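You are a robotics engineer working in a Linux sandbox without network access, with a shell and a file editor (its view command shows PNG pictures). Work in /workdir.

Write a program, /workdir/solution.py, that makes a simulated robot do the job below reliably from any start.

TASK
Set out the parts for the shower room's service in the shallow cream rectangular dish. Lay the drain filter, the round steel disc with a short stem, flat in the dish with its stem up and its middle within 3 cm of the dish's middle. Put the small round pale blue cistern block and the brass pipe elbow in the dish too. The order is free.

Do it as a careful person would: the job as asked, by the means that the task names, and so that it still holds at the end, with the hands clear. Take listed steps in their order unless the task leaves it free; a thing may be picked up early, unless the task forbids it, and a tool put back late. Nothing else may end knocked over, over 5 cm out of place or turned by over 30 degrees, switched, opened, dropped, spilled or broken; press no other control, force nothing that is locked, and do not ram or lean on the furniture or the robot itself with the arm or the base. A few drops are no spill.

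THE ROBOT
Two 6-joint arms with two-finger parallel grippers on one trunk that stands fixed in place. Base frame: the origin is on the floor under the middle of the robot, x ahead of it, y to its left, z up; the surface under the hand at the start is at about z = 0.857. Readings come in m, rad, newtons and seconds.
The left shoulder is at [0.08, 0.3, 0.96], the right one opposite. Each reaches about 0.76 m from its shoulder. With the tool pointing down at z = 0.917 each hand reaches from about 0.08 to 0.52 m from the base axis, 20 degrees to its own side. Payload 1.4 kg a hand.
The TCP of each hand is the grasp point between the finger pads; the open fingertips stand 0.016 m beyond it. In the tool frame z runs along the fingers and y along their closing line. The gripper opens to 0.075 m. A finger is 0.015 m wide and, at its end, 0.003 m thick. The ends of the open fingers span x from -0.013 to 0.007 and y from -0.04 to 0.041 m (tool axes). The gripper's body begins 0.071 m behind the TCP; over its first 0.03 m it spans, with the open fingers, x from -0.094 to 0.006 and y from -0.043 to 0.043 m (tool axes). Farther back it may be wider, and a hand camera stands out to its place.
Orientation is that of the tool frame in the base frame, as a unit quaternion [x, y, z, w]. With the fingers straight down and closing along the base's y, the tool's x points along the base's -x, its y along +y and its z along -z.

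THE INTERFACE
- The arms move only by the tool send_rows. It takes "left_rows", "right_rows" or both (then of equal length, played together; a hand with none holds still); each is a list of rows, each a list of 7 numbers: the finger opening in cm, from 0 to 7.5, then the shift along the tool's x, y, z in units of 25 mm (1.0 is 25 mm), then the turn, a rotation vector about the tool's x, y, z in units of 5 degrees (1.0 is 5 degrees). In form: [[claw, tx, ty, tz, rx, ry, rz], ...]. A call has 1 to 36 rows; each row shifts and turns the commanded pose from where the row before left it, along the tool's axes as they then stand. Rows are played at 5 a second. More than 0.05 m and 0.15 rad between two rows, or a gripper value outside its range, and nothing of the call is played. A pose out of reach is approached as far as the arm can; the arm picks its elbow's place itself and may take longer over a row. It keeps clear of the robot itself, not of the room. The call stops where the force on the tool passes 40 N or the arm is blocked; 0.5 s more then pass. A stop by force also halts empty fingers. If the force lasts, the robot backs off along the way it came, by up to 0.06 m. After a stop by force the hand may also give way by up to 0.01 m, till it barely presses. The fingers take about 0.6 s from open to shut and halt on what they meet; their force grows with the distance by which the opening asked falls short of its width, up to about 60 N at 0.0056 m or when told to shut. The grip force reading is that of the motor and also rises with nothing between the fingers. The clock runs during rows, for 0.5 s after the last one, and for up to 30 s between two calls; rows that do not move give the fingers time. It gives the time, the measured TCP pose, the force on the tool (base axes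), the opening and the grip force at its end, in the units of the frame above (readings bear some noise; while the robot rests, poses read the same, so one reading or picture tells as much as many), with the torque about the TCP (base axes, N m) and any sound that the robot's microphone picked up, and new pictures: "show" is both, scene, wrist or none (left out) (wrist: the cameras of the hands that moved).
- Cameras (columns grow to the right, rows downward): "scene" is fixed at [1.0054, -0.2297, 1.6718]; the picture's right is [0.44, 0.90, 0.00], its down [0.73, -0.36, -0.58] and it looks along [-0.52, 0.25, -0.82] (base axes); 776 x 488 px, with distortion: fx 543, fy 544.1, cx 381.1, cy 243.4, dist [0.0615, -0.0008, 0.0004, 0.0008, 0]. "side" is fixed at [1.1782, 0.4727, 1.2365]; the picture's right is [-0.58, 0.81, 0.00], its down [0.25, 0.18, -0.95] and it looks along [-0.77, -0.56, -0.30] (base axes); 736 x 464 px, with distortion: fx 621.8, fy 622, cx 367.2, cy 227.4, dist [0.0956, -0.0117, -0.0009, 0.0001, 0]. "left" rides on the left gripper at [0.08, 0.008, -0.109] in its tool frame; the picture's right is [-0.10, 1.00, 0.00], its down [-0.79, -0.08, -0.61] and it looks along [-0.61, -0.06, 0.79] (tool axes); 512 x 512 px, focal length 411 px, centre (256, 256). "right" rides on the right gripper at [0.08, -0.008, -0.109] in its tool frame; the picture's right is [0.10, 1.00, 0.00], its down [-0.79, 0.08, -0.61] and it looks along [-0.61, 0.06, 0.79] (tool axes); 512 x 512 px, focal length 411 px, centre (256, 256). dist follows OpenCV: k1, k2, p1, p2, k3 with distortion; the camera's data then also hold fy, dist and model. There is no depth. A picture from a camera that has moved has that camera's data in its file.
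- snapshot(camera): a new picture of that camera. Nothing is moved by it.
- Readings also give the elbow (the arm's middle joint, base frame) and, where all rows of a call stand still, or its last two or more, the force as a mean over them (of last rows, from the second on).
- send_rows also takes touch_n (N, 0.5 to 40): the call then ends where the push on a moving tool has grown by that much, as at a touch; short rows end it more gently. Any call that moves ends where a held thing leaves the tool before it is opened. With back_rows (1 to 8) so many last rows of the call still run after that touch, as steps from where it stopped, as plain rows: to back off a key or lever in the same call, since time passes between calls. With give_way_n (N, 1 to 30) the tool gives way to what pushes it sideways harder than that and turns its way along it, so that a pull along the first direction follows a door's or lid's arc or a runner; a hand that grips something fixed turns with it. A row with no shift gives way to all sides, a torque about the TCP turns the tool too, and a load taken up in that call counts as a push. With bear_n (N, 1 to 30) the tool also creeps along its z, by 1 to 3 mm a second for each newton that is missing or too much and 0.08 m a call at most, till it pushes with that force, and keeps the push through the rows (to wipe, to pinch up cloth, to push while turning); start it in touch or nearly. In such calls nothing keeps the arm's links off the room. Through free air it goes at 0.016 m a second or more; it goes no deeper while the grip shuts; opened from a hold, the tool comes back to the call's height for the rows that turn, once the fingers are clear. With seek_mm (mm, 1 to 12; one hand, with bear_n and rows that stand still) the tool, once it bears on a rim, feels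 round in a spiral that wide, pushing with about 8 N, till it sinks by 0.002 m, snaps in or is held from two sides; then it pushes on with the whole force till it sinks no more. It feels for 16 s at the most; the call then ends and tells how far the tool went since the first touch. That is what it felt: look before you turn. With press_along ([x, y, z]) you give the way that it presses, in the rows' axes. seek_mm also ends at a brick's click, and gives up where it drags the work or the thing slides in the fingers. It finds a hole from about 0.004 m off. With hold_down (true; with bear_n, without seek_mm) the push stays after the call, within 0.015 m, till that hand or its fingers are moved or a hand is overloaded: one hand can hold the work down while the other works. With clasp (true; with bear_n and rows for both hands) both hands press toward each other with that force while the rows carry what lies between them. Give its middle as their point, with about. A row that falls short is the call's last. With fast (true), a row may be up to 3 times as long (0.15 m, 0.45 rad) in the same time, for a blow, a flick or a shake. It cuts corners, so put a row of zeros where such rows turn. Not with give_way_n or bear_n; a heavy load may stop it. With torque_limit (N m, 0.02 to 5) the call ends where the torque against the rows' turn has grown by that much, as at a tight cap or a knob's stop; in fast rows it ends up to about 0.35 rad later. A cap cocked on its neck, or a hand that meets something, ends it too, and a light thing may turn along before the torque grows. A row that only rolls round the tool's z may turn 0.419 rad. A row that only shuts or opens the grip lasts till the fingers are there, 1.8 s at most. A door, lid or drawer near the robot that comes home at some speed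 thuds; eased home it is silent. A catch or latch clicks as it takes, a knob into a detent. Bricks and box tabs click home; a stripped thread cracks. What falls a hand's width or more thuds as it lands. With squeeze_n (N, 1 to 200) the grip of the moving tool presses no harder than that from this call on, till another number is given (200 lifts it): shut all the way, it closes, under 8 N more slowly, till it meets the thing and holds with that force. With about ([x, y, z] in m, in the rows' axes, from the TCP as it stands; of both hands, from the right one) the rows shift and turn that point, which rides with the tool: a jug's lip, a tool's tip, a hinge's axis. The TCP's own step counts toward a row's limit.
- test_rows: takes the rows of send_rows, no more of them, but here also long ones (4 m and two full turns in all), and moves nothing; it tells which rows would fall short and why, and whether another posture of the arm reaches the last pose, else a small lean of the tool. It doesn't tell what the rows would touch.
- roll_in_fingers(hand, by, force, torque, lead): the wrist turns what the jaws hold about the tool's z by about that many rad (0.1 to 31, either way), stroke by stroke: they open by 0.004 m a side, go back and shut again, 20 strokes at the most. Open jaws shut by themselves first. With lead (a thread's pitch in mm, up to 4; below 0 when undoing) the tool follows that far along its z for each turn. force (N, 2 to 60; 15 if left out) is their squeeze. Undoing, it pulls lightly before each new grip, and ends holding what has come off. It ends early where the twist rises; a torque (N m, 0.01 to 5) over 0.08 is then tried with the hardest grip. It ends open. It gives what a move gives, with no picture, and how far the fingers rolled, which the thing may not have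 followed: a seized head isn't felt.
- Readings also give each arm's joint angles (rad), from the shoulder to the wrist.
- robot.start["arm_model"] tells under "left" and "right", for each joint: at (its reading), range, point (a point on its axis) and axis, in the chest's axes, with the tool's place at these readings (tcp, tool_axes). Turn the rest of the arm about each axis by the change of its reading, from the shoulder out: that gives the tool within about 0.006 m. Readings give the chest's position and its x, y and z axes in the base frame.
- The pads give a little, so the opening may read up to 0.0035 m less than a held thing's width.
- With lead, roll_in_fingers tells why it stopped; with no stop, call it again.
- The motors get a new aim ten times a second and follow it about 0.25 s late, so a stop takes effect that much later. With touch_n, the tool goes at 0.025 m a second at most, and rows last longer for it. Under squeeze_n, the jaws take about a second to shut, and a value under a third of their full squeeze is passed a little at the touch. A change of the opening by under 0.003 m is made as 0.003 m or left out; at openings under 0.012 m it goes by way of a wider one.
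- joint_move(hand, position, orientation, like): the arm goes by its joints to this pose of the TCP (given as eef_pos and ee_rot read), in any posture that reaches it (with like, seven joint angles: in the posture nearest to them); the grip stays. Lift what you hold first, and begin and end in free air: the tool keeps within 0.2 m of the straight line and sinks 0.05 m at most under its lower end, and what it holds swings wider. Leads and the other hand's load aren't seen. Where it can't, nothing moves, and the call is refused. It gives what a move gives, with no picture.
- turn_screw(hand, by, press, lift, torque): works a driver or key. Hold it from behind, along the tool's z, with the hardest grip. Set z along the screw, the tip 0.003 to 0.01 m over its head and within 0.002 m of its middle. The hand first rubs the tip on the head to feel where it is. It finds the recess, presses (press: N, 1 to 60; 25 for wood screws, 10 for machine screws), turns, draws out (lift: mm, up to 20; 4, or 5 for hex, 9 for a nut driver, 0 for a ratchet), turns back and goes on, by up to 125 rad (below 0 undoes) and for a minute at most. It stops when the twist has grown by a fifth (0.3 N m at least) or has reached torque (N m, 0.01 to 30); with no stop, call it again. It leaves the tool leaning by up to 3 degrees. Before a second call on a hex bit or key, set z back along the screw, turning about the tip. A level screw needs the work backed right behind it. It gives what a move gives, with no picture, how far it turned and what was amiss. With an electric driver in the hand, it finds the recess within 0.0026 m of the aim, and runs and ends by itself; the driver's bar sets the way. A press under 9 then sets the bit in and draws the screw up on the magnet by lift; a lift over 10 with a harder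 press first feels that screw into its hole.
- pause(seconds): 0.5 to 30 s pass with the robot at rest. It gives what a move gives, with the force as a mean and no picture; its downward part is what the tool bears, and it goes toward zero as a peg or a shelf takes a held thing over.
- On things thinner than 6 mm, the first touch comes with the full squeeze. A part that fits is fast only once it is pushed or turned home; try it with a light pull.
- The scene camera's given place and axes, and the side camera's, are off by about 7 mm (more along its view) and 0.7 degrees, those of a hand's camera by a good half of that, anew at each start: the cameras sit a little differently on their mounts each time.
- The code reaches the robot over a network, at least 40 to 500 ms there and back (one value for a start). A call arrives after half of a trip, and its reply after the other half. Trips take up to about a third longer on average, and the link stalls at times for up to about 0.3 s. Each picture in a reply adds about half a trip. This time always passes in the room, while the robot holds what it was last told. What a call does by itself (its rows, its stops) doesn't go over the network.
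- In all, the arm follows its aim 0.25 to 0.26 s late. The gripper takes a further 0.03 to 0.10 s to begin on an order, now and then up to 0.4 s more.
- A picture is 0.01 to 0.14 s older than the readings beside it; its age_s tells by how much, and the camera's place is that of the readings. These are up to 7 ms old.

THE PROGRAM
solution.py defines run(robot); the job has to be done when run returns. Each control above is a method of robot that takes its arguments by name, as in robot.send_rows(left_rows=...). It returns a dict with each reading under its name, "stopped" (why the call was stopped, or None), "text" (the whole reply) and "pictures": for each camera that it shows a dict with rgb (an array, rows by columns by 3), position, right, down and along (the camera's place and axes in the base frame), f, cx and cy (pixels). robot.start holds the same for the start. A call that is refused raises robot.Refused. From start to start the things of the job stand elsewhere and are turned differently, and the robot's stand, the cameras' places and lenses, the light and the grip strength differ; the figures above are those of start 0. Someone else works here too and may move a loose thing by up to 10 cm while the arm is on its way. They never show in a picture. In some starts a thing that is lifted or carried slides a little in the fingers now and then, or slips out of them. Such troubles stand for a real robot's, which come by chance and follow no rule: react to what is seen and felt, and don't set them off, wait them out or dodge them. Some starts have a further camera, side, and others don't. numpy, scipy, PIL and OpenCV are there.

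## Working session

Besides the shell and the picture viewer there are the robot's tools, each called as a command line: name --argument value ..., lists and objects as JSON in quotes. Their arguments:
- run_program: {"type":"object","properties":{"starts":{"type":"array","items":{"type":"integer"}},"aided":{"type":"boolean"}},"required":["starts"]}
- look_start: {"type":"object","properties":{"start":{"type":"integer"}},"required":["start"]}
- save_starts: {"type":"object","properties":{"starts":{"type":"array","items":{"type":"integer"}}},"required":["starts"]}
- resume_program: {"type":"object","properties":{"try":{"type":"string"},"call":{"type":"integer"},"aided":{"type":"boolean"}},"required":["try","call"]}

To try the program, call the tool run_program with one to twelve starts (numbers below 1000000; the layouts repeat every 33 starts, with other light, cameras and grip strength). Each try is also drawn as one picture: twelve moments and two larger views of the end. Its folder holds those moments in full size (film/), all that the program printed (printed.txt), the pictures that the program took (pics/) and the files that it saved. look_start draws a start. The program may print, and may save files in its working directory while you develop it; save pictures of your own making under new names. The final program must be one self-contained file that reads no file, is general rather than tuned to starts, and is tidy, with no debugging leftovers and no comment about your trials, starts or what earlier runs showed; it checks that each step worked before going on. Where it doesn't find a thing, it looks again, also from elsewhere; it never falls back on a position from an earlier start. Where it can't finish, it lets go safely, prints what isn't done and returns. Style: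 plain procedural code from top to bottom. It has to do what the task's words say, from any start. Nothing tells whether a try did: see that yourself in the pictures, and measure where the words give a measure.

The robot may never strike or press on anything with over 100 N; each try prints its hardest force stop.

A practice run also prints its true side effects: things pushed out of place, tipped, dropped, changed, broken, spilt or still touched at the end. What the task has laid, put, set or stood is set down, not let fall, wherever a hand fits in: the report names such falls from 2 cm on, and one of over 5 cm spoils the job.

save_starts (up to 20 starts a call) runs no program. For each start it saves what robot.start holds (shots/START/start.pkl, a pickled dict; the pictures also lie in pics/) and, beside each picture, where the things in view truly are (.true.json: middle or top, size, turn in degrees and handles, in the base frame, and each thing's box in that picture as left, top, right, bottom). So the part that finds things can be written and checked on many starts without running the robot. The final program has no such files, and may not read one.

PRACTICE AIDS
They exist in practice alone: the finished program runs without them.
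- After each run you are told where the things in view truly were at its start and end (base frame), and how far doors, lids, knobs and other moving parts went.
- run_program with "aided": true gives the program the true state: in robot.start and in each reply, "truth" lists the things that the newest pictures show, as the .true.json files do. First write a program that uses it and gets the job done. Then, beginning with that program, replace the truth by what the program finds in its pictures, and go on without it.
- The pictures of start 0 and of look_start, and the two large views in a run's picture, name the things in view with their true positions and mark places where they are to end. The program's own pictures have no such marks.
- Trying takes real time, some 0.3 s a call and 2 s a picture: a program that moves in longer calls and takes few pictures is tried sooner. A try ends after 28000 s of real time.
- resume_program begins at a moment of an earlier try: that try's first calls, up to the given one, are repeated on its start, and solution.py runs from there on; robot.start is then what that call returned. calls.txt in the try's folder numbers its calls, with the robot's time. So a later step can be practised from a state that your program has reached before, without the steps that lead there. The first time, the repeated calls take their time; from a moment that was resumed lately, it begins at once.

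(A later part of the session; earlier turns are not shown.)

```bash
cd /workdir && diff solution.py tools/final_030.txt && wc -l solution.py src/*.py && cat src/e_job.py
```

```text
  1348 solution.py
   416 src/a_vision.py
   214 src/b_find.py
   220 src/c_arm.py
   182 src/d_plan.py
   345 src/e_job.py
  2725 total
from d_plan import *  #DEV


# ---------------------------------------------------------------- keeping track of the things

def survey_view(job, attempt):
    """A picture of the counter; later attempts look from other places."""
    cameras = [camera for camera in ("scene", "side") if camera in job["robot"].start["pictures"]]
    if attempt < 4:
        for hand in SHOULDER:
            park(job, hand, (0, 0.6, -0.6, 0)[attempt])
        return fixed_view(job, cameras[-1 if attempt == 3 else 0])
    hand = list(SHOULDER)[attempt % 2]
    azimuth = job[hand]["home"] + (0, 0.55, -0.55)[(attempt - 4) // 2]
    cam = view_from_above(job, hand, np.r_[(SHOULDER[hand] + 0.56 * level(azimuth))[:2], job["counter"]], 0.45)
    park(job, hand)
    return cam


def taken_by(poses):
    """The circles that the parts among these things take up."""
    return [(poses[name][0], RADIUS[name] - 0.005) for name in PARTS if name in poses]


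def survey(job, wanted):
    """Find the dish and the parts that aren't known to lie in it. True if it and the wanted part are found."""
    found = {}
    for attempt in range(10):
        cam = survey_view(job, attempt)
        dish = find_dish(cam, job["counter"], 0.0005 if job["things"] or found else 0.01)
        if dish and not found:
            found = {"dish": dish, **{name: job["things"][name] for name in job["in_dish"]}}
            job["counter"], overview = dish[0][2], cam
        elif dish and np.linalg.norm(found["dish"][0] - dish[0]) < 0.1:
            cam["pos"] += found["dish"][0] - dish[0]
        for name in PARTS:
            if found and name not in found:
                pose = find_part(cam, name, found["dish"], taken_by(found) + job["ruled_out"][name])
                if pose or name in job["things"]:
                    found[name] = pose or job["things"][name]
                    SHOW(cam, name, *found[name], cam["score"] if pose else -1)  #DEV
        if wanted in found:
            job["things"] = found
            job["clutter"], job["bare"] = map_counter(overview, found)
            return True
    job["ruled_out"][wanted].clear()
    return False


def dish_has_moved(job):
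    """See by the fixed camera whether the dish was moved; if so, note where it and its contents are now."""
    cam, things = fixed_view(job), job["things"]
    centre, axes = things["dish"]
    in_place = search(cam, "dish", centre, yawed([-4, -2, 0, 2, 4], axes), 0.012, (0.95, 1, 1.05))[0]
    score, pos, rot = search(cam, "dish", centre, yawed(np.arange(-45, 46, 3), axes), 0.11, (0.95, 1, 1.05))
    LOG(job, " dishcheck", ((onto_height(cam, pos, centre[2]) - centre) * 1000).round(), round(score, 2), round(in_place, 2))  #DEV
    if score < 0.12 + max(in_place, 0.28):
        return False
    pos, rot = refine(cam, "dish", onto_height(cam, pos, centre[2]), rot, [0.02, 0.02, 1e-4], [1e-5, 1e-5, 0.1], (3, 2))
    for name in job["in_dish"] | {"dish"}:
        things[name] = pos + rot @ axes.T @ (things[name][0] - centre), rot @ axes.T @ things[name][1]
    return True


def line_up(job, hand, cam, seen):
    """Correct an arm's pose and its picture's so that the dish, as seen there, lies level and in its place."""
    arm, centre = job[hand], job["things"]["dish"][0]
    pos, rot = tool_pose(job, hand)
    upright = turn(np.cross(seen[1][:, 2], UP))
    cam["pos"], cam["rot"] = centre + upright @ (cam["pos"] - seen[0]), upright @ cam["rot"]
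    arm["shift"] = arm["shift"] + centre + upright @ (pos - seen[0]) - pos
    arm["twist"] = arm["twist"] @ rot.T @ upright @ rot
    job["things"]["dish"] = centre, upright @ seen[1]
    LOG(job, " dish", hand, "shift", (arm["shift"] * 1000).round(1), "twist", np.degrees(turn_between(np.eye(3), arm["twist"])).round(1))  #DEV


def lying_properly(job):
    """The parts that lie in the dish as asked. Till the filter does, the others have to leave room for it."""
    dish, proper = job["things"]["dish"], set()
    for name in (name for name in PARTS if name in job["in_dish"]):
        pos, rot = job["things"][name]
        LOG(None, " lies", name, ((pos - dish[0]) @ dish[1] * 1000).round(1), "tilt", np.degrees(np.arccos(rot[2, 2])).round(1))  #DEV
        off_middle = np.linalg.norm((pos - dish[0])[:2])
        if name == "filter":
            good = off_middle < 0.022 and rot[2, 2] > np.cos(0.13)
        else:
            on_rim = dish_distance(dish, pos + np.vstack(hulls(name)) @ rot.T).max() > 0.002
            good = not on_rim and ("filter" in proper or off_middle > RADIUS[name] + 0.03)
        if good:
            proper.add(name)
    return proper


def parts_in_dish(cam, dish, expected):
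    """The poses of the expected parts that show in the dish. The filter gets a second try, the others blanked."""
    poses = {}
    for name in ("elbow", "filter", "block", "filter"):
        pose = name in expected - set(poses) and find_in_dish(cam, name, dish, taken_by(poses))
        if pose:
            poses[name] = pose
        if pose and name != "filter":
            cam["clear"] *= 1 - cv2.dilate(silhouette(cam, name, *pose), disc(3))
    return poses


def inspect_dish(job, hand, expected):
    """Look at the dish closely, line the arm up with it and see which of the expected parts lie in it."""
    seen, found = False, set()
    for swing in VIEW_SWINGS:
        cam = view_from_above(job, hand, job["things"]["dish"][0], 0.35, swing)
        if dish_has_moved(job):
            continue
        rim = find_rim(cam, *job["things"]["dish"])
        if not rim:
            job[hand].update(shift=np.zeros(3), twist=np.eye(3))
            continue
        seen = True
        line_up(job, hand, cam, rim)
        poses = parts_in_dish(cam, job["things"]["dish"], expected)
        job["things"].update(poses)
        found.update(poses)
        if found == expected:
            break
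    if seen:
        job["in_dish"] = found
        job["done"] = lying_properly(job)
    return seen


# ---------------------------------------------------------------- handling the parts

def by_the_rim(job, name):
    return abs(dish_distance(job["things"]["dish"], job["things"][name][0])) < 0.04


def least_match(job, name):
    return HALF_HIDDEN_MATCH[name] if by_the_rim(job, name) else CLOSE_MATCH[name]


def look_at_part(job, hand, name):
    """Find a part again from close above. False if it isn't where it was."""
    pos = job["things"][name][0]
    for swing in VIEW_SWINGS:
        pose = find_near(view_from_above(job, hand, pos, 0.25, swing), name, pos, 0.055, least_match(job, name))
        if pose and abs(pose[0][2] - underside(name, pose[1]) - job["counter"]) < 0.025:
            job["things"][name] = pose
            return True
    del job["things"][name]
    job["in_dish"].discard(name)
    job["ruled_out"][name].append((pos, 0.015))
    return False


def follow_part(job, hand, name):
    """Take the part's pose anew from where the hand stands. False if it is gone or has moved."""
    pos, rot = job["things"][name]
    loose_tilt = 0.01 if rot[2, 2] > 0.99 else 0.2
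    score, pose = fit_near(hand_view(job, hand), name, pos, yawed([-8, 0, 8], rot), 0.015, loose_tilt)
    LOG(job, " follow", name, ((pose[0] - pos) * 1000).round(1), "None" if score < least_match(job, name) or np.linalg.norm(pose[0] - pos) > 0.02 else "")  #DEV
    if score < least_match(job, name) or np.linalg.norm(pose[0] - pos) > 0.02:
        return False
    job["things"][name] = pose
    return True


def hover(job, hand, name, pos, rot):
    """Stop short of a tool pose at a part and look once more: the place as that look corrects it, or None."""
    offset = pos - job["things"][name][0]
    arrived = move_exactly(job, hand, pos + 0.04 * UP - 0.02 * level(heading(rot[:, 2])), rot, 0.1, 0.01)
    return job["things"][name][0] + offset if arrived and follow_part(job, hand, name) else None


def pick_up(job, hand, name, pos, rot, opening):
    """Grip a part by a planned grasp. True if it is held."""
    pos = hover(job, hand, name, pos, rot)
    if pos is None:
        return False
    job[hand]["opening"] = opening
    for above, within in ((0.028, 0.005), (0.01, 0.005), (0, 0.003)):
        if not move_exactly(job, hand, pos + above * UP, rot, 0.04, within):
            return False
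    if np.linalg.norm(tool_pose(job, hand)[0] - pos) > 0.008:
        return False
    set_fingers(job, hand, 0.0, squeeze_n=GRIP_FORCE)
    LOG(job, " closed", job["now"][hand + "_opening"], job["now"][hand + "_grip_force"])  #DEV
    return holding(job, hand, name)


def holding(job, hand, name):
    narrowest, widest = GRIP_WIDTH[name]
    return narrowest < job["now"][hand + "_opening"] < widest and "left the tool" not in str(job["now"]["stopped"])


def let_go(job, hand):
    """Open the fingers a little and lift them clear."""
    if job[hand]["opening"] == 0:
        set_fingers(job, hand, job["now"][hand + "_opening"] + 0.014)
    rise(job, hand, 0.09)


def touch_down(job, hand, pos, rot):
    """Lower the tool to the given pose, and on until it, or what it holds, rests on something."""
    if not move(job, hand, pos + 0.003 * UP, rot, 0.04):
        return
    unfollowed = 0.0
    for _ in range(12):
        before, (aim, axes) = tool_pose(job, hand)[0][2], job[hand]["aim"]
        if not send(job, hand, [(aim - 0.0015 * UP, axes), (aim - 0.003 * UP, axes)]):
            return
        LOG(job, "   down", ((tool_pose(job, hand)[0] - pos) * 1000).round(1), job["now"][hand + "_contact_force"])  #DEV
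        height = tool_pose(job, hand)[0][2]
        unfollowed = max(unfollowed + 0.003 - (before - height), 0)
        if unfollowed > np.clip(height - pos[2], 0.002, 0.007):
            send(job, hand, [(aim, axes)])
            return


def drag_along(job, hand, name, pos, rot, pull):
    """Draw a part over the counter by a planned drag."""
    job[hand]["opening"] = 0.0
    pos = hover(job, hand, name, pos, rot)
    if pos is not None and move_exactly(job, hand, pos + 0.015 * UP, rot, 0.04, 0.003):
        touch_down(job, hand, pos, rot)
        job[hand]["bias"] = job[hand]["bias"] - DRAG_PRESS * UP
        move(job, hand, tool_pose(job, hand)[0] + pull, rot, 0.025)
        LOG(job, "   dragged", ((tool_pose(job, hand)[0] - pos - pull) * 1000).round(1))  #DEV
    rise(job, hand, 0.09)


def carry(job, hand, name):
    """Carry the gripped part low over the counter and set it down: in the dish, or else for the other hand.

    If the dish moves meanwhile, aim anew; but after a grip by its rim it may have come along, so go back."""
    start, axes = tool_pose(job, hand)
    held, width = held_pose(job, name, start, axes), job["now"][hand + "_opening"]
    arrived = move_exactly(job, hand, start + CARRY_HEIGHT * UP, axes, 0.05, 0.005)
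    for _ in range(1 if by_the_rim(job, name) else 3):
        if not (arrived and holding(job, hand, name)):
            break
        cost, pos, rot = plan_release(job, hand, name, axes, held, width, *spots_in_dish(job, name))
        if cost > TOO_COSTLY:
            _, pos, rot = plan_release(job, hand, name, axes, held, width, *spots_on_counter(job, name))
        arrived = move_exactly(job, hand, pos + CARRY_HEIGHT * UP, rot, 0.08, 0.005)
        if arrived and holding(job, hand, name) and not dish_has_moved(job):
            touch_down(job, hand, pos, rot)
            return
    if holding(job, hand, name) and move(job, hand, start + CARRY_HEIGHT * UP, axes, 0.05):
        touch_down(job, hand, start, axes)


def choose_hand(job, name):
    """The hand that can best take a part and, if it can, also bring it into the dish."""
    costs = {}
    for hand in SHOULDER:
        cost, pos, rot, opening = plan_grasp(job, hand, name)
        held = held_pose(job, name, pos, rot)
        release = plan_release(job, hand, name, rot, held, opening - 0.03, *spots_in_dish(job, name))
        costs[hand] = cost + min(release[0], TOO_COSTLY)
    return min(costs, key=costs.get)


def fetch(job, name):
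    """One attempt to bring a part into the dish, or nearer to a hand that can. False if there is no way to it."""
    hand, things = choose_hand(job, name), job["things"]
    LOG(job, "fetch", name, hand)  #DEV
    inside = {part for part in PARTS if part in things and dish_distance(things["dish"], things[part][0]) < 0}
    if not inspect_dish(job, hand, inside) or name in job["done"] or not look_at_part(job, hand, name):
        return True
    cost, *grasp = plan_grasp(job, hand, name)
    hemmed_in = cost > AWKWARD and by_the_rim(job, name) and dish_distance(things["dish"], things[name][0]) > 0.01
    drag_cost, *drag = plan_drag(job, hand, name) if hemmed_in or cost > TOO_COSTLY else [np.inf]
    if min(cost, drag_cost) > 2 * TOO_COSTLY:
        return False
    if drag_cost < cost:
        drag_along(job, hand, name, *drag)
    elif pick_up(job, hand, name, *grasp):
        carry(job, hand, name)
        things[name] = np.r_[tool_pose(job, hand)[0][:2], job["counter"] + underside(name, np.eye(3))], np.eye(3)
    let_go(job, hand)
    if dish_distance(things["dish"], tool_pose(job, hand)[0]) < 0.02:
        inspect_dish(job, hand, job["in_dish"] | {name})
    return True


def set_down_and_let_go(job):
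    for hand in SHOULDER:
        if job[hand]["opening"] == 0:
            touch_down(job, hand, *tool_pose(job, hand))
        let_go(job, hand)


# ---------------------------------------------------------------- the job

def new_job(robot):
    job = {
        "robot": robot,
        "now": robot.start,  # the latest readings
        "counter": NOMINAL_COUNTER,
        "things": {},  # poses, by name
        "in_dish": set(),  # the parts last seen in the dish
        "done": set(),  # those of them that lie as asked
        "ruled_out": {name: [] for name in PARTS},  # circles in which a close look didn't find the part
    }
    BEGIN(job, globals())  #DEV
    for hand in SHOULDER:
        pos, rot = read_pose(job, hand)
        cam = camera_of(robot.start["pictures"][hand])
        job[hand] = {
            "aim": (pos, rot),  # the commanded pose
            "opening": WIDE_OPEN,
            "bias": np.zeros(3),  # added to the aim for what the tool falls short
            "shift": np.zeros(3),  # with twist, the error of the pose readings
            "twist": np.eye(3),
            "home": heading(pos - SHOULDER[hand]),
            "camera_box": ((cam["pos"] - pos) @ rot, rot.T @ cam["rot"]),  # the camera's stated pose on the tool
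            "mount": (-1, None, None),  # the score and pose of its best measurement
        }
        measure_mount(job, hand, cam)
    return job


def next_part(job, attempts):
    """The part to fetch next, or None. One in the filter's way comes first; a stubborn one lets the others by."""
    waiting = [name for name in PARTS if name not in job["done"] and attempts[name] < MOST_ATTEMPTS]
    in_the_way = job["in_dish"] - {"filter"}
    return min(waiting, key=lambda name: (attempts[name] // ATTEMPTS_IN_TURN, name not in in_the_way), default=None)


def run(robot):
    job = new_job(robot)
    attempts = dict.fromkeys(PARTS, 0)
    while name := next_part(job, attempts):
        attempts[name] += 1
        try:
            if not (survey(job, name) and fetch(job, name)):
                attempts[name] += ATTEMPTS_IN_TURN - 1
        except (robot.Refused, cv2.error, ValueError) as trouble:
            print(f"An attempt on the {name} was broken off: {trouble}")
            set_down_and_let_go(job)
    for hand in SHOULDER:
        park(job, hand)
    for name in PARTS:
        if name not in job["done"]:
            print(f"Not done: the {name} wasn't seen lying in the dish as asked.")
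    END(job)  #DEV
```

```bash
cd /workdir && cat src/c_arm.py
```

```text
from b_find import *  #DEV


# ---------------------------------------------------------------- the arms

def leaning(azimuth, tilt):
    """Tool axes with the fingers swung by tilt from straight down toward azimuth."""
    return about(2, azimuth) @ about(1, np.pi - tilt)


def joints_for(hand, pos, rot):
    """Joint angles for tool poses, and the reach to spare. Too far a pose is drawn in at its height."""
    wrist = pos + rot @ WRIST_IN_TOOL - SHOULDER[hand]
    swing = heading(wrist)
    local = about(2, -swing) @ rot
    pitch = np.arctan2(local[..., 0, 2], local[..., 2, 2]) % (2 * np.pi)
    yaw = -np.arcsin(np.clip(local[..., 1, 2], -1, 1))
    roll = np.arctan2(local[..., 1, 0], local[..., 1, 1])
    out = np.hypot(wrist[..., 0], wrist[..., 1]) - SHOULDER_OUT - WRIST_LINK * np.sin(pitch)
    up = wrist[..., 2] - WRIST_LINK * np.cos(pitch)
    spare = np.sqrt(np.maximum(STRETCHED ** 2 - up ** 2, 0)) - out
    out = out + np.minimum(spare, 0)
    cosine = (out ** 2 + up ** 2 - UPPER_ARM ** 2 - FOREARM ** 2) / (2 * UPPER_ARM * FOREARM)
    bend = np.arccos(np.clip(cosine, -1, 1))
    lift = np.arctan2(out, up) - np.arctan2(FOREARM * np.sin(bend), UPPER_ARM + FOREARM * np.cos(bend))
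    return np.stack([swing, lift, bend, pitch - lift - bend, yaw, roll], axis=-1), spare


def arm_at(hand, joints):
    """The arm's chain of points from the shoulder to the TCP, and the tool's axes."""
    swing = about(2, joints[0])
    pitches = np.cumsum(joints[1:4])
    rot = swing @ about(1, pitches[2]) @ about(0, joints[4]) @ about(2, joints[5])
    links = (swing @ about(1, pitches) @ UP) * np.array([[UPPER_ARM], [FOREARM], [WRIST_LINK]])
    chain = np.cumsum([SHOULDER[hand] + SHOULDER_OUT * swing[:, 0], *links, -rot @ WRIST_IN_TOOL], axis=0)
    return chain, rot


def read_pose(job, hand):
    return np.array(job["now"][hand + "_eef_pos"]), Rotation.from_quat(job["now"][hand + "_ee_rot"]).as_matrix()


def tool_pose(job, hand):
    """The tool's pose, corrected by the shift and twist that its camera has shown."""
    pos, rot = read_pose(job, hand)
    return pos + job[hand]["shift"], rot @ job[hand]["twist"]


def reach_to_spare(job, hand, pos, rot):
    """How far corrected tool poses are from the end of the arm's reach or of a joint's range."""
    joints, spare = joints_for(hand, pos - job[hand]["shift"], rot @ job[hand]["twist"].T)
    return np.minimum(spare, 0.15 * np.minimum(joints - JOINT_RANGE[0], JOINT_RANGE[1] - joints).min(axis=-1))


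def send(job, hand, poses, **options):
    """Play commanded poses. False if the call ended early or was refused."""
    arm, rows = job[hand], []
    for pos, rot in poses:
        shift, swing = pos - arm["aim"][0], turn_between(arm["aim"][1], rot)
        count = int(max(np.linalg.norm(shift) / 0.048, np.linalg.norm(swing) / 0.145)) + 1
        for axes in arm["aim"][1] @ turn(np.outer(np.arange(count), swing / count)):
            row = (100 * arm["opening"], *(shift @ axes / count / 0.025), *np.degrees(swing / count / 5))
            rows.append([float(value) for value in row])
        arm["aim"] = pos, rot
    for first in range(0, len(rows), 36):
        try:
            job["now"] = job["robot"].send_rows(**{hand + "_rows": rows[first:first + 36]}, **options)
        except job["robot"].Refused as refusal:
            job["now"] = dict(job["now"], stopped=f"refused: {refusal}")
        NOTE(job)  #DEV
        if job["now"]["stopped"] or "out of reach" in job["now"]["text"]:
            arm["aim"] = read_pose(job, hand)
            return False
    return True


def path_between(hand, start, goal, fractions, straight):
    """Poses from start to goal, in a straight line or on an arc round the shoulder."""
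    ends = [pos - SHOULDER[hand] for pos, _ in (start, goal)]
    sweep = 0.0 if straight else wrapped(heading(ends[1]) - heading(ends[0]))
    back, forth = about(2, -sweep), about(2, sweep * fractions)
    places = ends[0] + np.outer(fractions, back @ ends[1] - ends[0])
    turns = start[1] @ turn(np.outer(fractions, turn_between(start[1], back @ goal[1])))
    return SHOULDER[hand] + np.einsum("nij,nj->ni", forth, places), forth @ turns


def move(job, hand, pos, rot, speed=0.12, straight=True):
    """Move the tool smoothly, aiming each joint ahead by its friction lag. False if it was stopped."""
    arm = job[hand]
    start, goal = read_pose(job, hand), (pos - arm["shift"], rot @ arm["twist"].T)
    length = max(np.linalg.norm(goal[0] - start[0]), 0.3 * np.linalg.norm(turn_between(start[1], goal[1])))
    fractions = (1 - np.cos(np.linspace(0, np.pi, int(5 * length / speed) + 3))) / 2
    places, turns = path_between(hand, start, goal, fractions, straight)
    way, poses = np.zeros(6), []
    for step, joints in zip(np.diff(joints_for(hand, places, turns)[0], axis=0),
                            joints_for(hand, places[1:] + arm["bias"], turns[1:])[0]):
        way = np.clip(way + step / 0.002, -1, 1)
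        chain, axes = arm_at(hand, np.clip(joints + way * FRICTION_LAG, *JOINT_RANGE))
        poses.append((chain[-1], axes))
    return send(job, hand, poses)


def move_exactly(job, hand, pos, rot, speed, within):
    """Move the tool and aim further by what it falls short, till it is within that distance."""
    for _ in range(4):
        if not move(job, hand, pos, rot, speed):
            return False
        miss = pos - tool_pose(job, hand)[0]
        LOG(job, "   move", hand, pos.round(3), (-miss * 1000).round(1), (job[hand]["bias"] * 1000).round(1))  #DEV
        job[hand]["bias"] = np.clip(job[hand]["bias"] + 0.35 * miss, -0.008, 0.008)
        if np.linalg.norm(miss) < within:
            break
    return True


def set_fingers(job, hand, opening, **options):
    job[hand]["opening"] = min(opening, WIDE_OPEN)
    return send(job, hand, [job[hand]["aim"]] * 3, **options)


def rise(job, hand, height):
    """Lift the tool straight up to at least that height over the counter."""
    pos, rot = tool_pose(job, hand)
    if pos[2] < job["counter"] + height - 0.01:
        move(job, hand, np.r_[pos[:2], job["counter"] + height], rot)


def travel(job, hand, pos, rot):
    """Take the empty hand to a pose in free air, over the things on the counter."""
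    rise(job, hand, 0.09)
    job[hand]["opening"], job[hand]["bias"] = WIDE_OPEN, np.zeros(3)
    return move(job, hand, pos, rot, 0.14, straight=False) or move(job, hand, pos, rot, 0.08, straight=False)


def park(job, hand, swing=0.0):
    azimuth = job[hand]["home"] + swing
    pos = np.r_[(SHOULDER[hand] + 0.27 * level(azimuth))[:2], job["counter"] + 0.17]
    if np.linalg.norm(pos - tool_pose(job, hand)[0]) > 0.05:
        travel(job, hand, pos, leaning(azimuth, 0.3))


def finger_points(openings):
    """Points on both faces of both fingers (tool axes), for each opening."""
    x, z = np.r_[FINGER_PLATE, along_polyline(FINGER_PLATE, 0.011)[0]].T
    one = np.r_[np.c_[x, 0 * z, z], np.c_[x, np.interp(z, *FINGER_THICKNESS), z]]
    one = one + np.outer(openings, [0, 0.5, 0])[:, None]
    return np.concatenate([one, one * [1, -1, 1]], axis=1)


def body_points(job, hand):
    """Points on the gripper's body, and on the hand camera and its stalk (tool axes)."""
    lens, axes = job[hand]["camera_box"]
    cube = np.mgrid[-1:2, -1:2, -1:2].reshape(3, -1).T
    box = lens + (cube * 0.0115 - [0, 0, 0.013]) @ axes.T
    stalk = box.mean(axis=0) - np.outer(np.arange(0.02, 0.09, 0.012), [1, 0, 0])
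    return np.r_[box, stalk, cube * [0.05, 0.045, 0.008] + [-0.044, 0, -0.07]]


# ---------------------------------------------------------------- looking

def hide_arm(cam, hand, pos, rot):
    """Blank the pixels that an arm covers in a fixed camera's picture."""
    chain, axes = arm_at(hand, joints_for(hand, pos, rot)[0])
    palm = pos + axes @ [-0.044, 0, -0.06]
    parts = [(chain[:4], 0.05), ([chain[3], palm], 0.045), ([palm, pos], 0.04),
             ([palm - 0.05 * axes[:, 1], palm + 0.05 * axes[:, 1]], 0.04),
             (pos + np.array([[0, 0, -0.12], [0.1, 0, -0.12]]) @ axes.T, 0.015)]
    for line, radius in parts:
        for point in along_polyline(np.array(line), 0.012)[0]:
            size = radius * cam["focal"][0] / np.linalg.norm(point - cam["pos"])
            cv2.circle(cam["clear"], tuple(int(v) for v in project(cam, point)), int(size), 0, -1)


def fixed_view(job, camera="scene"):
    cam = camera_of(job["robot"].snapshot(camera=camera)["pictures"][camera])
    for hand in SHOULDER:
        hide_arm(cam, hand, *read_pose(job, hand))
    return cam


def measure_mount(job, hand, cam):
    """Note where the hand camera sits on the tool, if it sees the open fingers better than ever before."""
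    read_pos, read_rot = read_pose(job, hand)
    for offset in np.transpose(combinations([-0.004, 0, 0.004], [-0.003, 0.003], [-0.008, 0, 0.008])):
        pos, rot = refine(cam, "fingers", read_pos + cam["rot"] @ offset, read_rot, [0.004] * 3, [1e-4] * 3, (14, 9, 5))
        pos, rot = refine(cam, "fingers", pos, rot, [0.004] * 3, [0.007] * 3, (5, 3, 2))
        score = edge_match(cam, "fingers", pos, rot)
        cam.setdefault("fits", []).append((score, (cam["pos"] - pos) @ rot))  #DEV
        if score > job[hand]["mount"][0]:
            job[hand]["mount"] = score, (cam["pos"] - pos) @ rot, rot.T @ cam["rot"]


def hand_view(job, hand):
    """A new picture of a hand's camera, placed by its measured mount, with the fingers blanked."""
    cam = camera_of(job["robot"].snapshot(camera=hand)["pictures"][hand])
    opening = job["now"][hand + "_opening"]
    if opening > WIDE_OPEN - 0.0005:
        measure_mount(job, hand, cam)
    _, lens, axes = job[hand]["mount"]
    pos, rot = tool_pose(job, hand)
    cam["pos"], cam["rot"] = pos + rot @ lens, rot @ axes
    outline = np.r_[FINGER_OUTLINE, [[0.007, 0.03, -0.05], [-0.09, 0.03, -0.06], [-0.09, 0.003, -0.06]]]
    for side in (-1, 1):
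        pixels = project(cam, pos + ((outline + [0, opening / 2, 0]) * [1, side, 1]) @ rot.T)
        cv2.fillPoly(cam["clear"], [np.round(pixels).astype(np.int32)], 0)
    cam["clear"][int(project(cam, pos + rot @ [0.007, 0, -0.05])[1]):] = 0
    cam["clear"] = cv2.erode(cam["clear"], np.ones((9, 9)))
    return cam


def view_from_above(job, hand, target, distance, swing=0.0):
    """A hand camera's picture of target from that distance, clear of the fingers and as steep as reach allows."""
    azimuth = heading(target - SHOULDER[hand])
    rots = leaning(azimuth + swing, np.radians(np.arange(10, 46, 5)))
    places = target - rots @ (job[hand]["camera_box"][0] + distance * unit(np.array([-0.42, 0, 1])))
    best = np.argmax(np.minimum(reach_to_spare(job, hand, places, rots), 0.03))
    short = min(joints_for(hand, places[best] - job[hand]["shift"], rots[best])[1] - 0.02, 0)
    pos = places[best] + short * level(azimuth)
    travel(job, hand, np.r_[pos[:2], max(pos[2], job["counter"] + 0.085)], rots[best])
    return hand_view(job, hand)
```

```bash
cd /workdir && sed -n 1,110p src/a_vision.py && cat src/d_plan.py && cat tools/exp_dip.py && ls runs 2>/dev/null | tail -3; ls
```

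```text
"""Set out the drain filter, the brass elbow and the cistern block in the cream dish.

The scene camera finds the things by their outlines and colours. For each part, a hand camera lines its arm
up with the dish and finds the part again from close by. The hand grips the part, carries it low, feels it
down onto the dish's floor and looks whether all lies as asked. What doesn't is fetched again.

Lengths are in m and angles in rad unless noted. A pose is a pair: position and rotation matrix.
"""
import cv2
import numpy as np
from scipy.spatial.transform import Rotation
from dev import *  #DEV

UP = np.array([0.0, 0.0, 1.0])

# ---------------------------------------------------------------- the robot

SHOULDER = {"left": np.array([0.06, 0.3, 0.96]), "right": np.array([0.06, -0.3, 0.96])}  # on the upright axis
SHOULDER_OUT, UPPER_ARM, FOREARM, WRIST_LINK = 0.02, 0.264, 0.2522, 0.074
STRETCHED = 0.5145  # upper arm and forearm at their straightest
WRIST_IN_TOOL = np.array([-0.044, 0.0, -0.1663])
JOINT_RANGE = np.array([[-2.4, -1.4, 0.14, -1.26, -1.45, -1.88], [2.4, 2.0, 2.7, 1.72, 1.45, 1.88]])
FRICTION_LAG = np.array([0.0035, 0.011, 0.007, 0.005, 0.003, 0.003])  # how far each joint trails its aim
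EASY_REACH = 0.62  # from the shoulder, on the counter
WIDE_OPEN = 0.075

# A finger in tool axes: its plate (x, z), its thickness over z, and its outline as the hand camera sees it.
FINGER_PLATE = np.array([(0.007, -0.055), (0.007, 0.016), (-0.006, 0.016), (-0.055, -0.03), (-0.094, -0.047)])
FINGER_THICKNESS = ((-0.05, -0.036, -0.012, 0.016), (0.028, 0.018, 0.008, 0.003))
FINGER_OUTLINE = np.array([
    (-0.040, 0.0030, -0.018), (-0.022, 0.0014, 0.0), (-0.006, 0.0006, 0.016), (0.007, 0.0003, 0.016),
    (0.007, 0.0029, 0.016), (0.007, 0.0057, 0.0), (0.007, 0.0080, -0.012), (0.007, 0.0131, -0.024),
    (0.007, 0.0181, -0.036)])

# ---------------------------------------------------------------- the things

PARTS = ("filter", "elbow", "block")

# The parts are made of cylinders (end, end, radius).
CYLINDERS = {
    "filter": [((0, 0, 0), (0, 0, 0.002), 0.0366), ((0, 0, 0.0095), (0, 0, 0.029), 0.006)],
    "block": [((0, 0, -0.0101), (0, 0, 0.0101), 0.0166), ((0, 0, -0.012), (0, 0, 0.012), 0.0153)],
    "elbow": [
        ((-0.009, -0.009, -0.0103), (-0.009, -0.009, 0.0103), 0.0088),
        ((-0.009, -0.009, 0), (0.011, -0.009, 0), 0.0087),
        ((-0.009, -0.009, 0), (-0.009, 0.011, 0), 0.0087),
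        ((0.011, -0.009, 0), (0.021, -0.009, 0), 0.0098),
        ((-0.009, 0.011, 0), (-0.009, 0.021, 0), 0.0098),
    ],
}
DISH_HALF = np.array([0.120, 0.075])
DISH_CORNER, DISH_TAPER, DISH_WALL, DISH_FLOOR = 0.014, 0.002, 0.004, 0.0045
RADIUS = {"dish": 0.14, "filter": 0.037, "block": 0.017, "elbow": 0.028}
HEIGHT = {"dish": 0.020, "filter": 0.030, "block": 0.024, "elbow": 0.021}
FILTER_TIERS = [(0.037, 0.004), (0.022, 0.01), (0.007, 0.03)]  # radius and height of its brim, cone and stem
CROWN = {"filter": (0, 0, 0.026), "block": (0, 0, 0), "elbow": (-0.009, -0.009, 0)}  # where fingertips can bear
GRIP_WIDTH = {"filter": (0.006, 0.018), "block": (0.018, 0.0345), "elbow": (0.012, 0.064)}  # openings of a hold

# Ways to grip the elbow: the closing line's angle (degrees), its middle (x, y), the width there, and a cost.
ELBOW_GRIPS = [
    (0, 0.001, -0.007, 0.040, 0.0), (90, -0.007, 0.001, 0.040, 0.0),
    (15, 0.002, -0.0055, 0.042, 0.3), (75, -0.0055, 0.002, 0.042, 0.3),
    (-12, 0.001, -0.008, 0.044, 0.4), (102, -0.008, 0.001, 0.044, 0.4),
    (135, 0.001, 0.001, 0.057, 1.0)]

# ---------------------------------------------------------------- settings

NOMINAL_COUNTER = 0.857  # the stated height, used till the scene camera has measured it
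SEARCH_RANGE = 0.86  # things are looked for this far from the shoulders
GRID_LOW, GRID_HIGH, CELL = (-0.3, -1.2), (1.0, 1.2), 0.003  # the maps of the counter
CLUTTER_HEIGHT = 0.03  # allowed for other things beside a part
GRAIN_SLOPE = 0.2  # their edges are sharper than this; the wood's grain and shadows are not

# The least match that counts as a find: anywhere, from close by, and where the dish's wall may hide some of a part.
MATCH = {"dish": 0.55, "filter": 0.5, "block": 0.57, "elbow": 0.31}
CLOSE_MATCH = {"dish": 0.4, "filter": 0.42, "block": 0.49, "elbow": 0.33}
HALF_HIDDEN_MATCH = {"filter": 0.36, "block": 0.39, "elbow": 0.29}
ASKEW_MARGIN = 0.1  # a leaning fit has to be that much better

# In the terms of contrast_image: each part's range of colour less the counter's, paleness, and a plain edge.
COLOUR = {
    "filter": ((-0.7, -0.6, -0.75), (0.4, 0.3, -0.1)),
    "block": ((-0.2, -0.9, -1.3), (0.7, 0.1, -0.35)),
    "elbow": ((-0.9, -0.3, 0.1), (-0.1, 0.9, 1.1)),
}
PALE = np.float32([0.3, -1, 0])
CLEAR_STEP = 0.15

GRIP_FORCE = 30  # N
CARRY_HEIGHT = 0.035  # over the counter: clear of the rim, and no great fall for a part that slips
DRAG_LENGTHS, DRAG_PRESS = (0.03, 0.045, 0.06), 0.006
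AWKWARD, TOO_COSTLY = 3, 10  # costs of a plan that has little room or reach to spare, and of one that has none
MOST_ATTEMPTS = 12  # for each part
ATTEMPTS_IN_TURN = 3  # before another part has its turn
VIEW_SWINGS = (0, 0.35, -0.35)  # the sides from which a hand camera looks, in turn


# ---------------------------------------------------------------- geometry

def unit(v):
    return v / np.maximum(np.linalg.norm(v, axis=-1, keepdims=True), 1e-12)


def turn(rotvec):
    return Rotation.from_rotvec(rotvec).as_matrix()


def turn_between(a, b):
    """Rotation vector, in the axes of a, that leads from orientation a to b."""
    return Rotation.from_matrix(a.T @ b).as_rotvec()
from c_arm import *  #DEV


# ---------------------------------------------------------------- planning

def shortfall(margin, ample, least):
    """A cost: 0 for an ample margin, 3 at the least one, and steeply more below that."""
    return 3 * (np.maximum(ample - margin, 0) / (ample - least)) ** 2 + 2000 * np.maximum(least - margin, 0)


def on_map(chart, points):
    cells = np.clip(((points[..., :2] - GRID_LOW) / CELL).astype(int), 0, np.array(chart.shape) - 1)
    return chart[cells[..., 0], cells[..., 1]]


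def free_room(job, points, name):
    """The distance of points from the dish's rim and from all things but the named part; negative inside."""
    things = job["things"]
    prisms = [(np.abs(dish_distance(things["dish"], points) + DISH_WALL) - DISH_WALL, HEIGHT["dish"]),
              (np.maximum(on_map(job["clutter"], points), -5 * dish_distance(things["dish"], points)), CLUTTER_HEIGHT)]
    for other in set(things) - {"dish", name}:
        pos, rot = things[other]
        away = np.linalg.norm(points[..., :2] - pos[:2], axis=-1)
        floor, tall = floor_at(things["dish"], pos) - job["counter"], underside(other, rot) + underside(other, -rot)
        tiers = FILTER_TIERS if other == "filter" else [(RADIUS[other], tall)]
        prisms += [(away - radius, floor + height) for radius, height in tiers]
    gaps = np.array([(beside, points[..., 2] - job["counter"] - top) for beside, top in prisms])
    return np.min(np.linalg.norm(np.maximum(gaps, 0), axis=1) + np.minimum(gaps.max(axis=1), 0), axis=0)


def astride_rim(job, fingers):
    """Whether the fingers reach down on both sides of the dish's rim, and so could take hold of it."""
    low = fingers[..., 2] < job["counter"] + HEIGHT["dish"] + 0.002
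    outside = dish_distance(job["things"]["dish"], fingers) > -DISH_WALL / 2
    return (low & outside).any(axis=1) & (low & ~outside).any(axis=1)


def pose_cost(job, hand, name, pos, rot, openings, sunk=0.0):
    """The cost of tool poses for their reach and their nearness to things, as the fingers pass through the openings.

    sunk is a known height error."""
    def placed(points):
        return pos[:, None] + points @ rot.transpose(0, 2, 1) + sunk * UP

    body = placed(body_points(job, hand))
    fingers = placed(np.hstack([finger_points(opening) for opening in openings]))
    return (shortfall(reach_to_spare(job, hand, pos, rot), 0.02, 0.002)
            + shortfall(body[..., 2].min(axis=1) - job["counter"], 0.018, 0.005)
            + shortfall(free_room(job, body, name).min(axis=1), 0.02, 0.005)
            + shortfall(free_room(job, fingers, name).min(axis=1), 0.014, 0.0)
            + 2 * TOO_COSTLY * astride_rim(job, fingers))


def grips_on(hand, name, pos, rot):
    """Ways to grip a part with a level closing line: rows of the hand's azimuth, the grip's middle, width and cost."""
    outward = heading(pos - SHOULDER[hand])
    if name == "elbow":
        lines = [(rot @ level(np.radians(angle)), pos + rot @ [x, y, 0], *rest) for angle, x, y, *rest in ELBOW_GRIPS]
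        lines.append((rot[:, 2], pos + rot @ CROWN[name], HEIGHT[name], 0))
        grips = [(heading(line) + np.pi / 2, *middle, width + 0.02 * abs(line[2]), cost + 12 * line[2] ** 2)
                 for line, middle, width, cost in lines if abs(line[2]) < 0.8]
    else:
        azimuths = outward + np.radians(np.arange(-72, 73, 8))
        slants = np.abs(level(azimuths + np.pi / 2) @ rot[:, 2])
        middle, width = (pos + 0.022 * rot[:, 2], 0.012) if name == "filter" else (pos, 0.034)
        grips = [(azimuth, *middle, width + 0.01 * slant, 12 * min(slant ** 2, 1 - slant ** 2))
                 for azimuth, slant in zip(azimuths, slants)]
    grips = np.array(grips)
    grips[:, 0] = outward + wrapped(2 * (grips[:, 0] - outward)) / 2
    grips[:, -1] += 0.8 * (grips[:, 0] - outward) ** 2
    return grips


def height_error(job, name):
    """How far a part was seen below the surface that it must rest on."""
    pos, rot = job["things"][name]
    return floor_at(job["things"]["dish"], pos) + underside(name, rot) - pos[2]


def plan_grasp(job, hand, name):
    """The best grasp of a part by one hand: its cost, the tool's pose and the opening to come in with."""
    grips = grips_on(hand, name, *job["things"][name])
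    index, tilt, higher, shallower, slack = combinations(
        np.arange(len(grips)), np.radians([10, 20, 28, 34, 40, 44, 47, 50, 52, 54, 56, 58]),
        [0, 0.003, 0.006] if name == "block" else [0, 0.002], [0, 0.003, 0.006], [0.034, 0.016])
    azimuth, x, y, z, width, cost = grips[index].T
    tip = z + higher - (0.009 if name == "filter" else 0.006)
    axes = leaning(azimuth, tilt)
    places = np.c_[x, y, tip - axes[:, 2] @ [0.007, 0, 0.016]] - (0.004 + shallower)[:, None] * level(azimuth)
    opening = np.minimum(width + slack, WIDE_OPEN)
    cost = cost + pose_cost(job, hand, name, places, axes, np.linspace(opening, width, 3), height_error(job, name))
    cost += 2 * (tilt - 0.7) ** 2 + higher / 0.007 + (shallower / 0.005) ** 2 + 0.5 * (slack < 0.03)
    best = np.argmin(cost)
    LOG(job, " grasp", hand, name, "cost", cost[best].round(1), "az", np.degrees(wrapped(azimuth[best] - heading(places[best] - SHOULDER[hand]))).round(), "tilt", np.degrees(tilt[best]).round(), "hi", higher[best], "sh", shallower[best], "open", opening[best].round(3), "grip", index[best], "spare", reach_to_spare(job, hand, places[best], axes[best]).round(3))  #DEV
    return cost[best], places[best], axes[best], opening[best]


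def plan_pull(job, hand, name):
    """The shift that best brings a part nearer and clear of other things, and keeps it on the counter."""
    pos = job["things"][name][0]
    length, aside = combinations(DRAG_LENGTHS, np.radians(np.arange(-80, 81, 10)))
    pulls = length[:, None] * level(heading(SHOULDER[hand] - pos) + aside)
    room = free_room(job, np.linspace(pos + pulls / 3, pos + pulls, 5), name) - RADIUS[name]
    bare = on_map(job["bare"], pos + pulls) - RADIUS[name]
    cost = shortfall(room.min(axis=0), 0.015, 0.003) + shortfall(np.minimum(room[-1], bare), 0.03, 0.005)
    return pulls[np.argmin(cost + 2 * aside ** 2 - 60 * length)]


def plan_drag(job, hand, name):
    """The best way to draw a part along with the shut fingertips: its cost, the tool's pose and the pull.

    The tips hook over the part's far edge. Where they can't, they bear on its top, which takes flat fingers."""
    pos, rot = job["things"][name]
    top = np.r_[(pos + rot @ CROWN[name])[:2], pos[2] + underside(name, -rot)]
    pull = plan_pull(job, hand, name)
    swing, tilt, roll, across = combinations(np.radians(np.arange(-32, 33, 8)), np.radians(np.arange(46, 79, 2)),
                                             np.radians(np.arange(-90, 91, 15)), [-0.4, 0, 0.25, 0.5, 1.25, 1.5])
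    azimuth, overhang = heading(pos - SHOULDER[hand]) + swing, 0.016 * np.maximum(across - 1, 0)
    beyond = np.minimum(across, 1) * extent(name, rot, azimuth) + overhang
    axes = leaning(azimuth, tilt) @ about(2, roll)
    corners = np.array(combinations([-0.006, 0.007], [-0.003, 0.003], [0.016]))
    places = top + beyond[:, None] * level(azimuth) - axes @ [0.004, 0, 0.016]
    places[:, 2] = top[2] - (axes[:, 2] @ corners).min(axis=1) - 0.7 * overhang / np.tan(tilt)
    sunk = height_error(job, name)
    cost = np.max([pose_cost(job, hand, name, places + share * pull, axes, [0], sunk) for share in (0, 0.5, 1)], axis=0)
    cost += 2.5 * (1.5 - across) ** 2 + TOO_COSTLY * ((across < 1) & (tilt < np.radians(63)))
    cost += 0.5 * roll ** 2 + swing ** 2 + 2 * wrapped(heading(-pull) - azimuth) ** 2
    best = np.argmin(cost)
    LOG(job, " drag", hand, name, "cost", cost[best].round(1), np.degrees([swing[best], tilt[best], roll[best]]).round(), "across", across[best], "pull", pull.round(3), "spare", reach_to_spare(job, hand, places[best], axes[best]).round(3), "body", ((places[best] + body_points(job, hand) @ axes[best].T)[:, 2].min() + sunk - job["counter"]).round(3), "dist", np.linalg.norm((pos - SHOULDER[hand])[:2]).round(3))  #DEV
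    return cost[best], places[best], axes[best], pull


def spots_in_dish(job, name):
    """Places for a part on the dish's floor, and their costs for lack of room there and on the way."""
    centre, axes = job["things"]["dish"]
    if name == "filter":
        x, y = combinations(*[np.arange(-0.015, 0.016, 0.005)] * 2)
    else:
        x, y = combinations(np.arange(-0.09, 0.091, 0.006), np.arange(-0.045, 0.046, 0.009))
    spots = centre + np.c_[x, y] @ axes.T[:2] + DISH_FLOOR * UP
    cost = shortfall(free_room(job, spots, name) - RADIUS[name], 0.016, 0.002)
    if name == "filter":
        cost += (np.hypot(x, y) / 0.007) ** 2
    else:
        cost += shortfall(np.hypot(x, y) - RADIUS["filter"] - RADIUS[name], 0.005, -0.005)
    way = np.linspace(job["things"][name][0], spots, 25)[:, :, None] + (RADIUS[name] + 0.005) * ring(16)
    way[..., 2] = job["counter"] + CARRY_HEIGHT
    cost += free_room(job, way, name).min(axis=(0, 2)) < 0.004
    keep = np.argsort(cost)[:90]
    return spots[keep], cost[keep]


def spots_on_counter(job, name):
    """Places on the bare counter where one hand can leave a part for the other, and their costs."""
    dish = job["things"]["dish"]
    spots = counter_grid(job["counter"])[::5, ::5].reshape(-1, 3)
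    room = np.min([free_room(job, spots, name), on_map(job["bare"], spots), dish_distance(dish, spots)], axis=0)
    reach = np.max([np.linalg.norm((spots - shoulder)[:, :2], axis=1) for shoulder in SHOULDER.values()], axis=0)
    cost = shortfall(room - RADIUS[name], 0.03, 0.005) + 50 * np.maximum(reach - EASY_REACH, 0)
    cost += 5 * np.linalg.norm(spots - job["things"][name][0], axis=1)
    keep = np.argsort(cost)[:90]
    return spots[keep], cost[keep]


def held_pose(job, name, pos, rot):
    """A part's pose in the axes of a tool that grips it at the given pose."""
    return (job["things"][name][0] - pos) @ rot, rot.T @ job["things"][name][1]


def plan_release(job, hand, name, grasp_rot, held, width, spots, spot_cost):
    """The best way to set a held part down on one of the spots: its cost and the tool's pose."""
    held_pos, held_rot = held
    index, swing, nod = combinations(np.arange(len(spots)), np.radians([-45, -30, -20, -10, 0, 10, 20, 30, 45]),
                                     np.radians(np.arange(-15, 16, 3)))
    axes = leaning(heading(spots[index] - SHOULDER[hand]) + swing, np.arccos(-grasp_rot[2, 2]) + nod)
    height = underside(name, axes @ held_rot)
    places = spots[index] + np.outer(height, UP) - axes @ held_pos
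    cost = spot_cost[index] + pose_cost(job, hand, name, places, axes, [width + 0.012])
    cost += 0.8 * swing ** 2 + (nod / 0.3) ** 2 + 120 * (height - height.min())
    best = np.argmin(cost)
    LOG(job, " release", hand, name, "cost", cost[best].round(1), "spot", ((spots[index[best]] - job["things"]["dish"][0]) @ job["things"]["dish"][1]).round(3), "swing", np.degrees(swing[best]).round(), "nod", np.degrees(nod[best]).round(), "spare", reach_to_spare(job, hand, places[best], axes[best]).round(3))  #DEV
    return cost[best], places[best], axes[best]
_send = send


def run(robot):
    global send
    job = new_job(robot)
    hand = "right"

    def chunks(job, hand, poses, **o):
        out = []
        for k in range(0, len(poses), 2):
            _send(job, hand, poses[k:k + 2])
            out.append(round((tool_pose(job, hand)[0][2] - z) * 1000))
        print(out)
        return True

    for far, tilt in ((0.697, 56), (0.68, 54), (0.65, 52), (0.55, 40), (0.45, 40)):
        for near in (0.6, 0.5):
            az = 0.14
            rot = leaning(az, np.radians(tilt))
            p = np.r_[(SHOULDER[hand] + far * level(az))[:2], 0.925]
            travel(job, hand, p + 0.03 * UP - 0.02 * level(az), rot)
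            move_exactly(job, hand, p + 0.01 * UP, rot, 0.04, 0.005)
            move_exactly(job, hand, p, rot, 0.04, 0.003)
            s, a = tool_pose(job, hand)
            z = s[2] + 0.035
            move_exactly(job, hand, s + 0.035 * UP, a, 0.05, 0.005)
            print(far, near, "lift", ((tool_pose(job, hand)[0] - s) * 1000).round(), "bias", (job[hand]["bias"] * 1000).round(), end=" ")
            send = chunks
            move(job, hand, np.r_[(SHOULDER[hand] + near * level(0.42))[:2], z], leaning(0.3, np.radians(tilt)), 0.08)
            send = _send
033_start200
034_start200
035_start200
pics
runs
shots
solution.py
src
start0
tools
view
```

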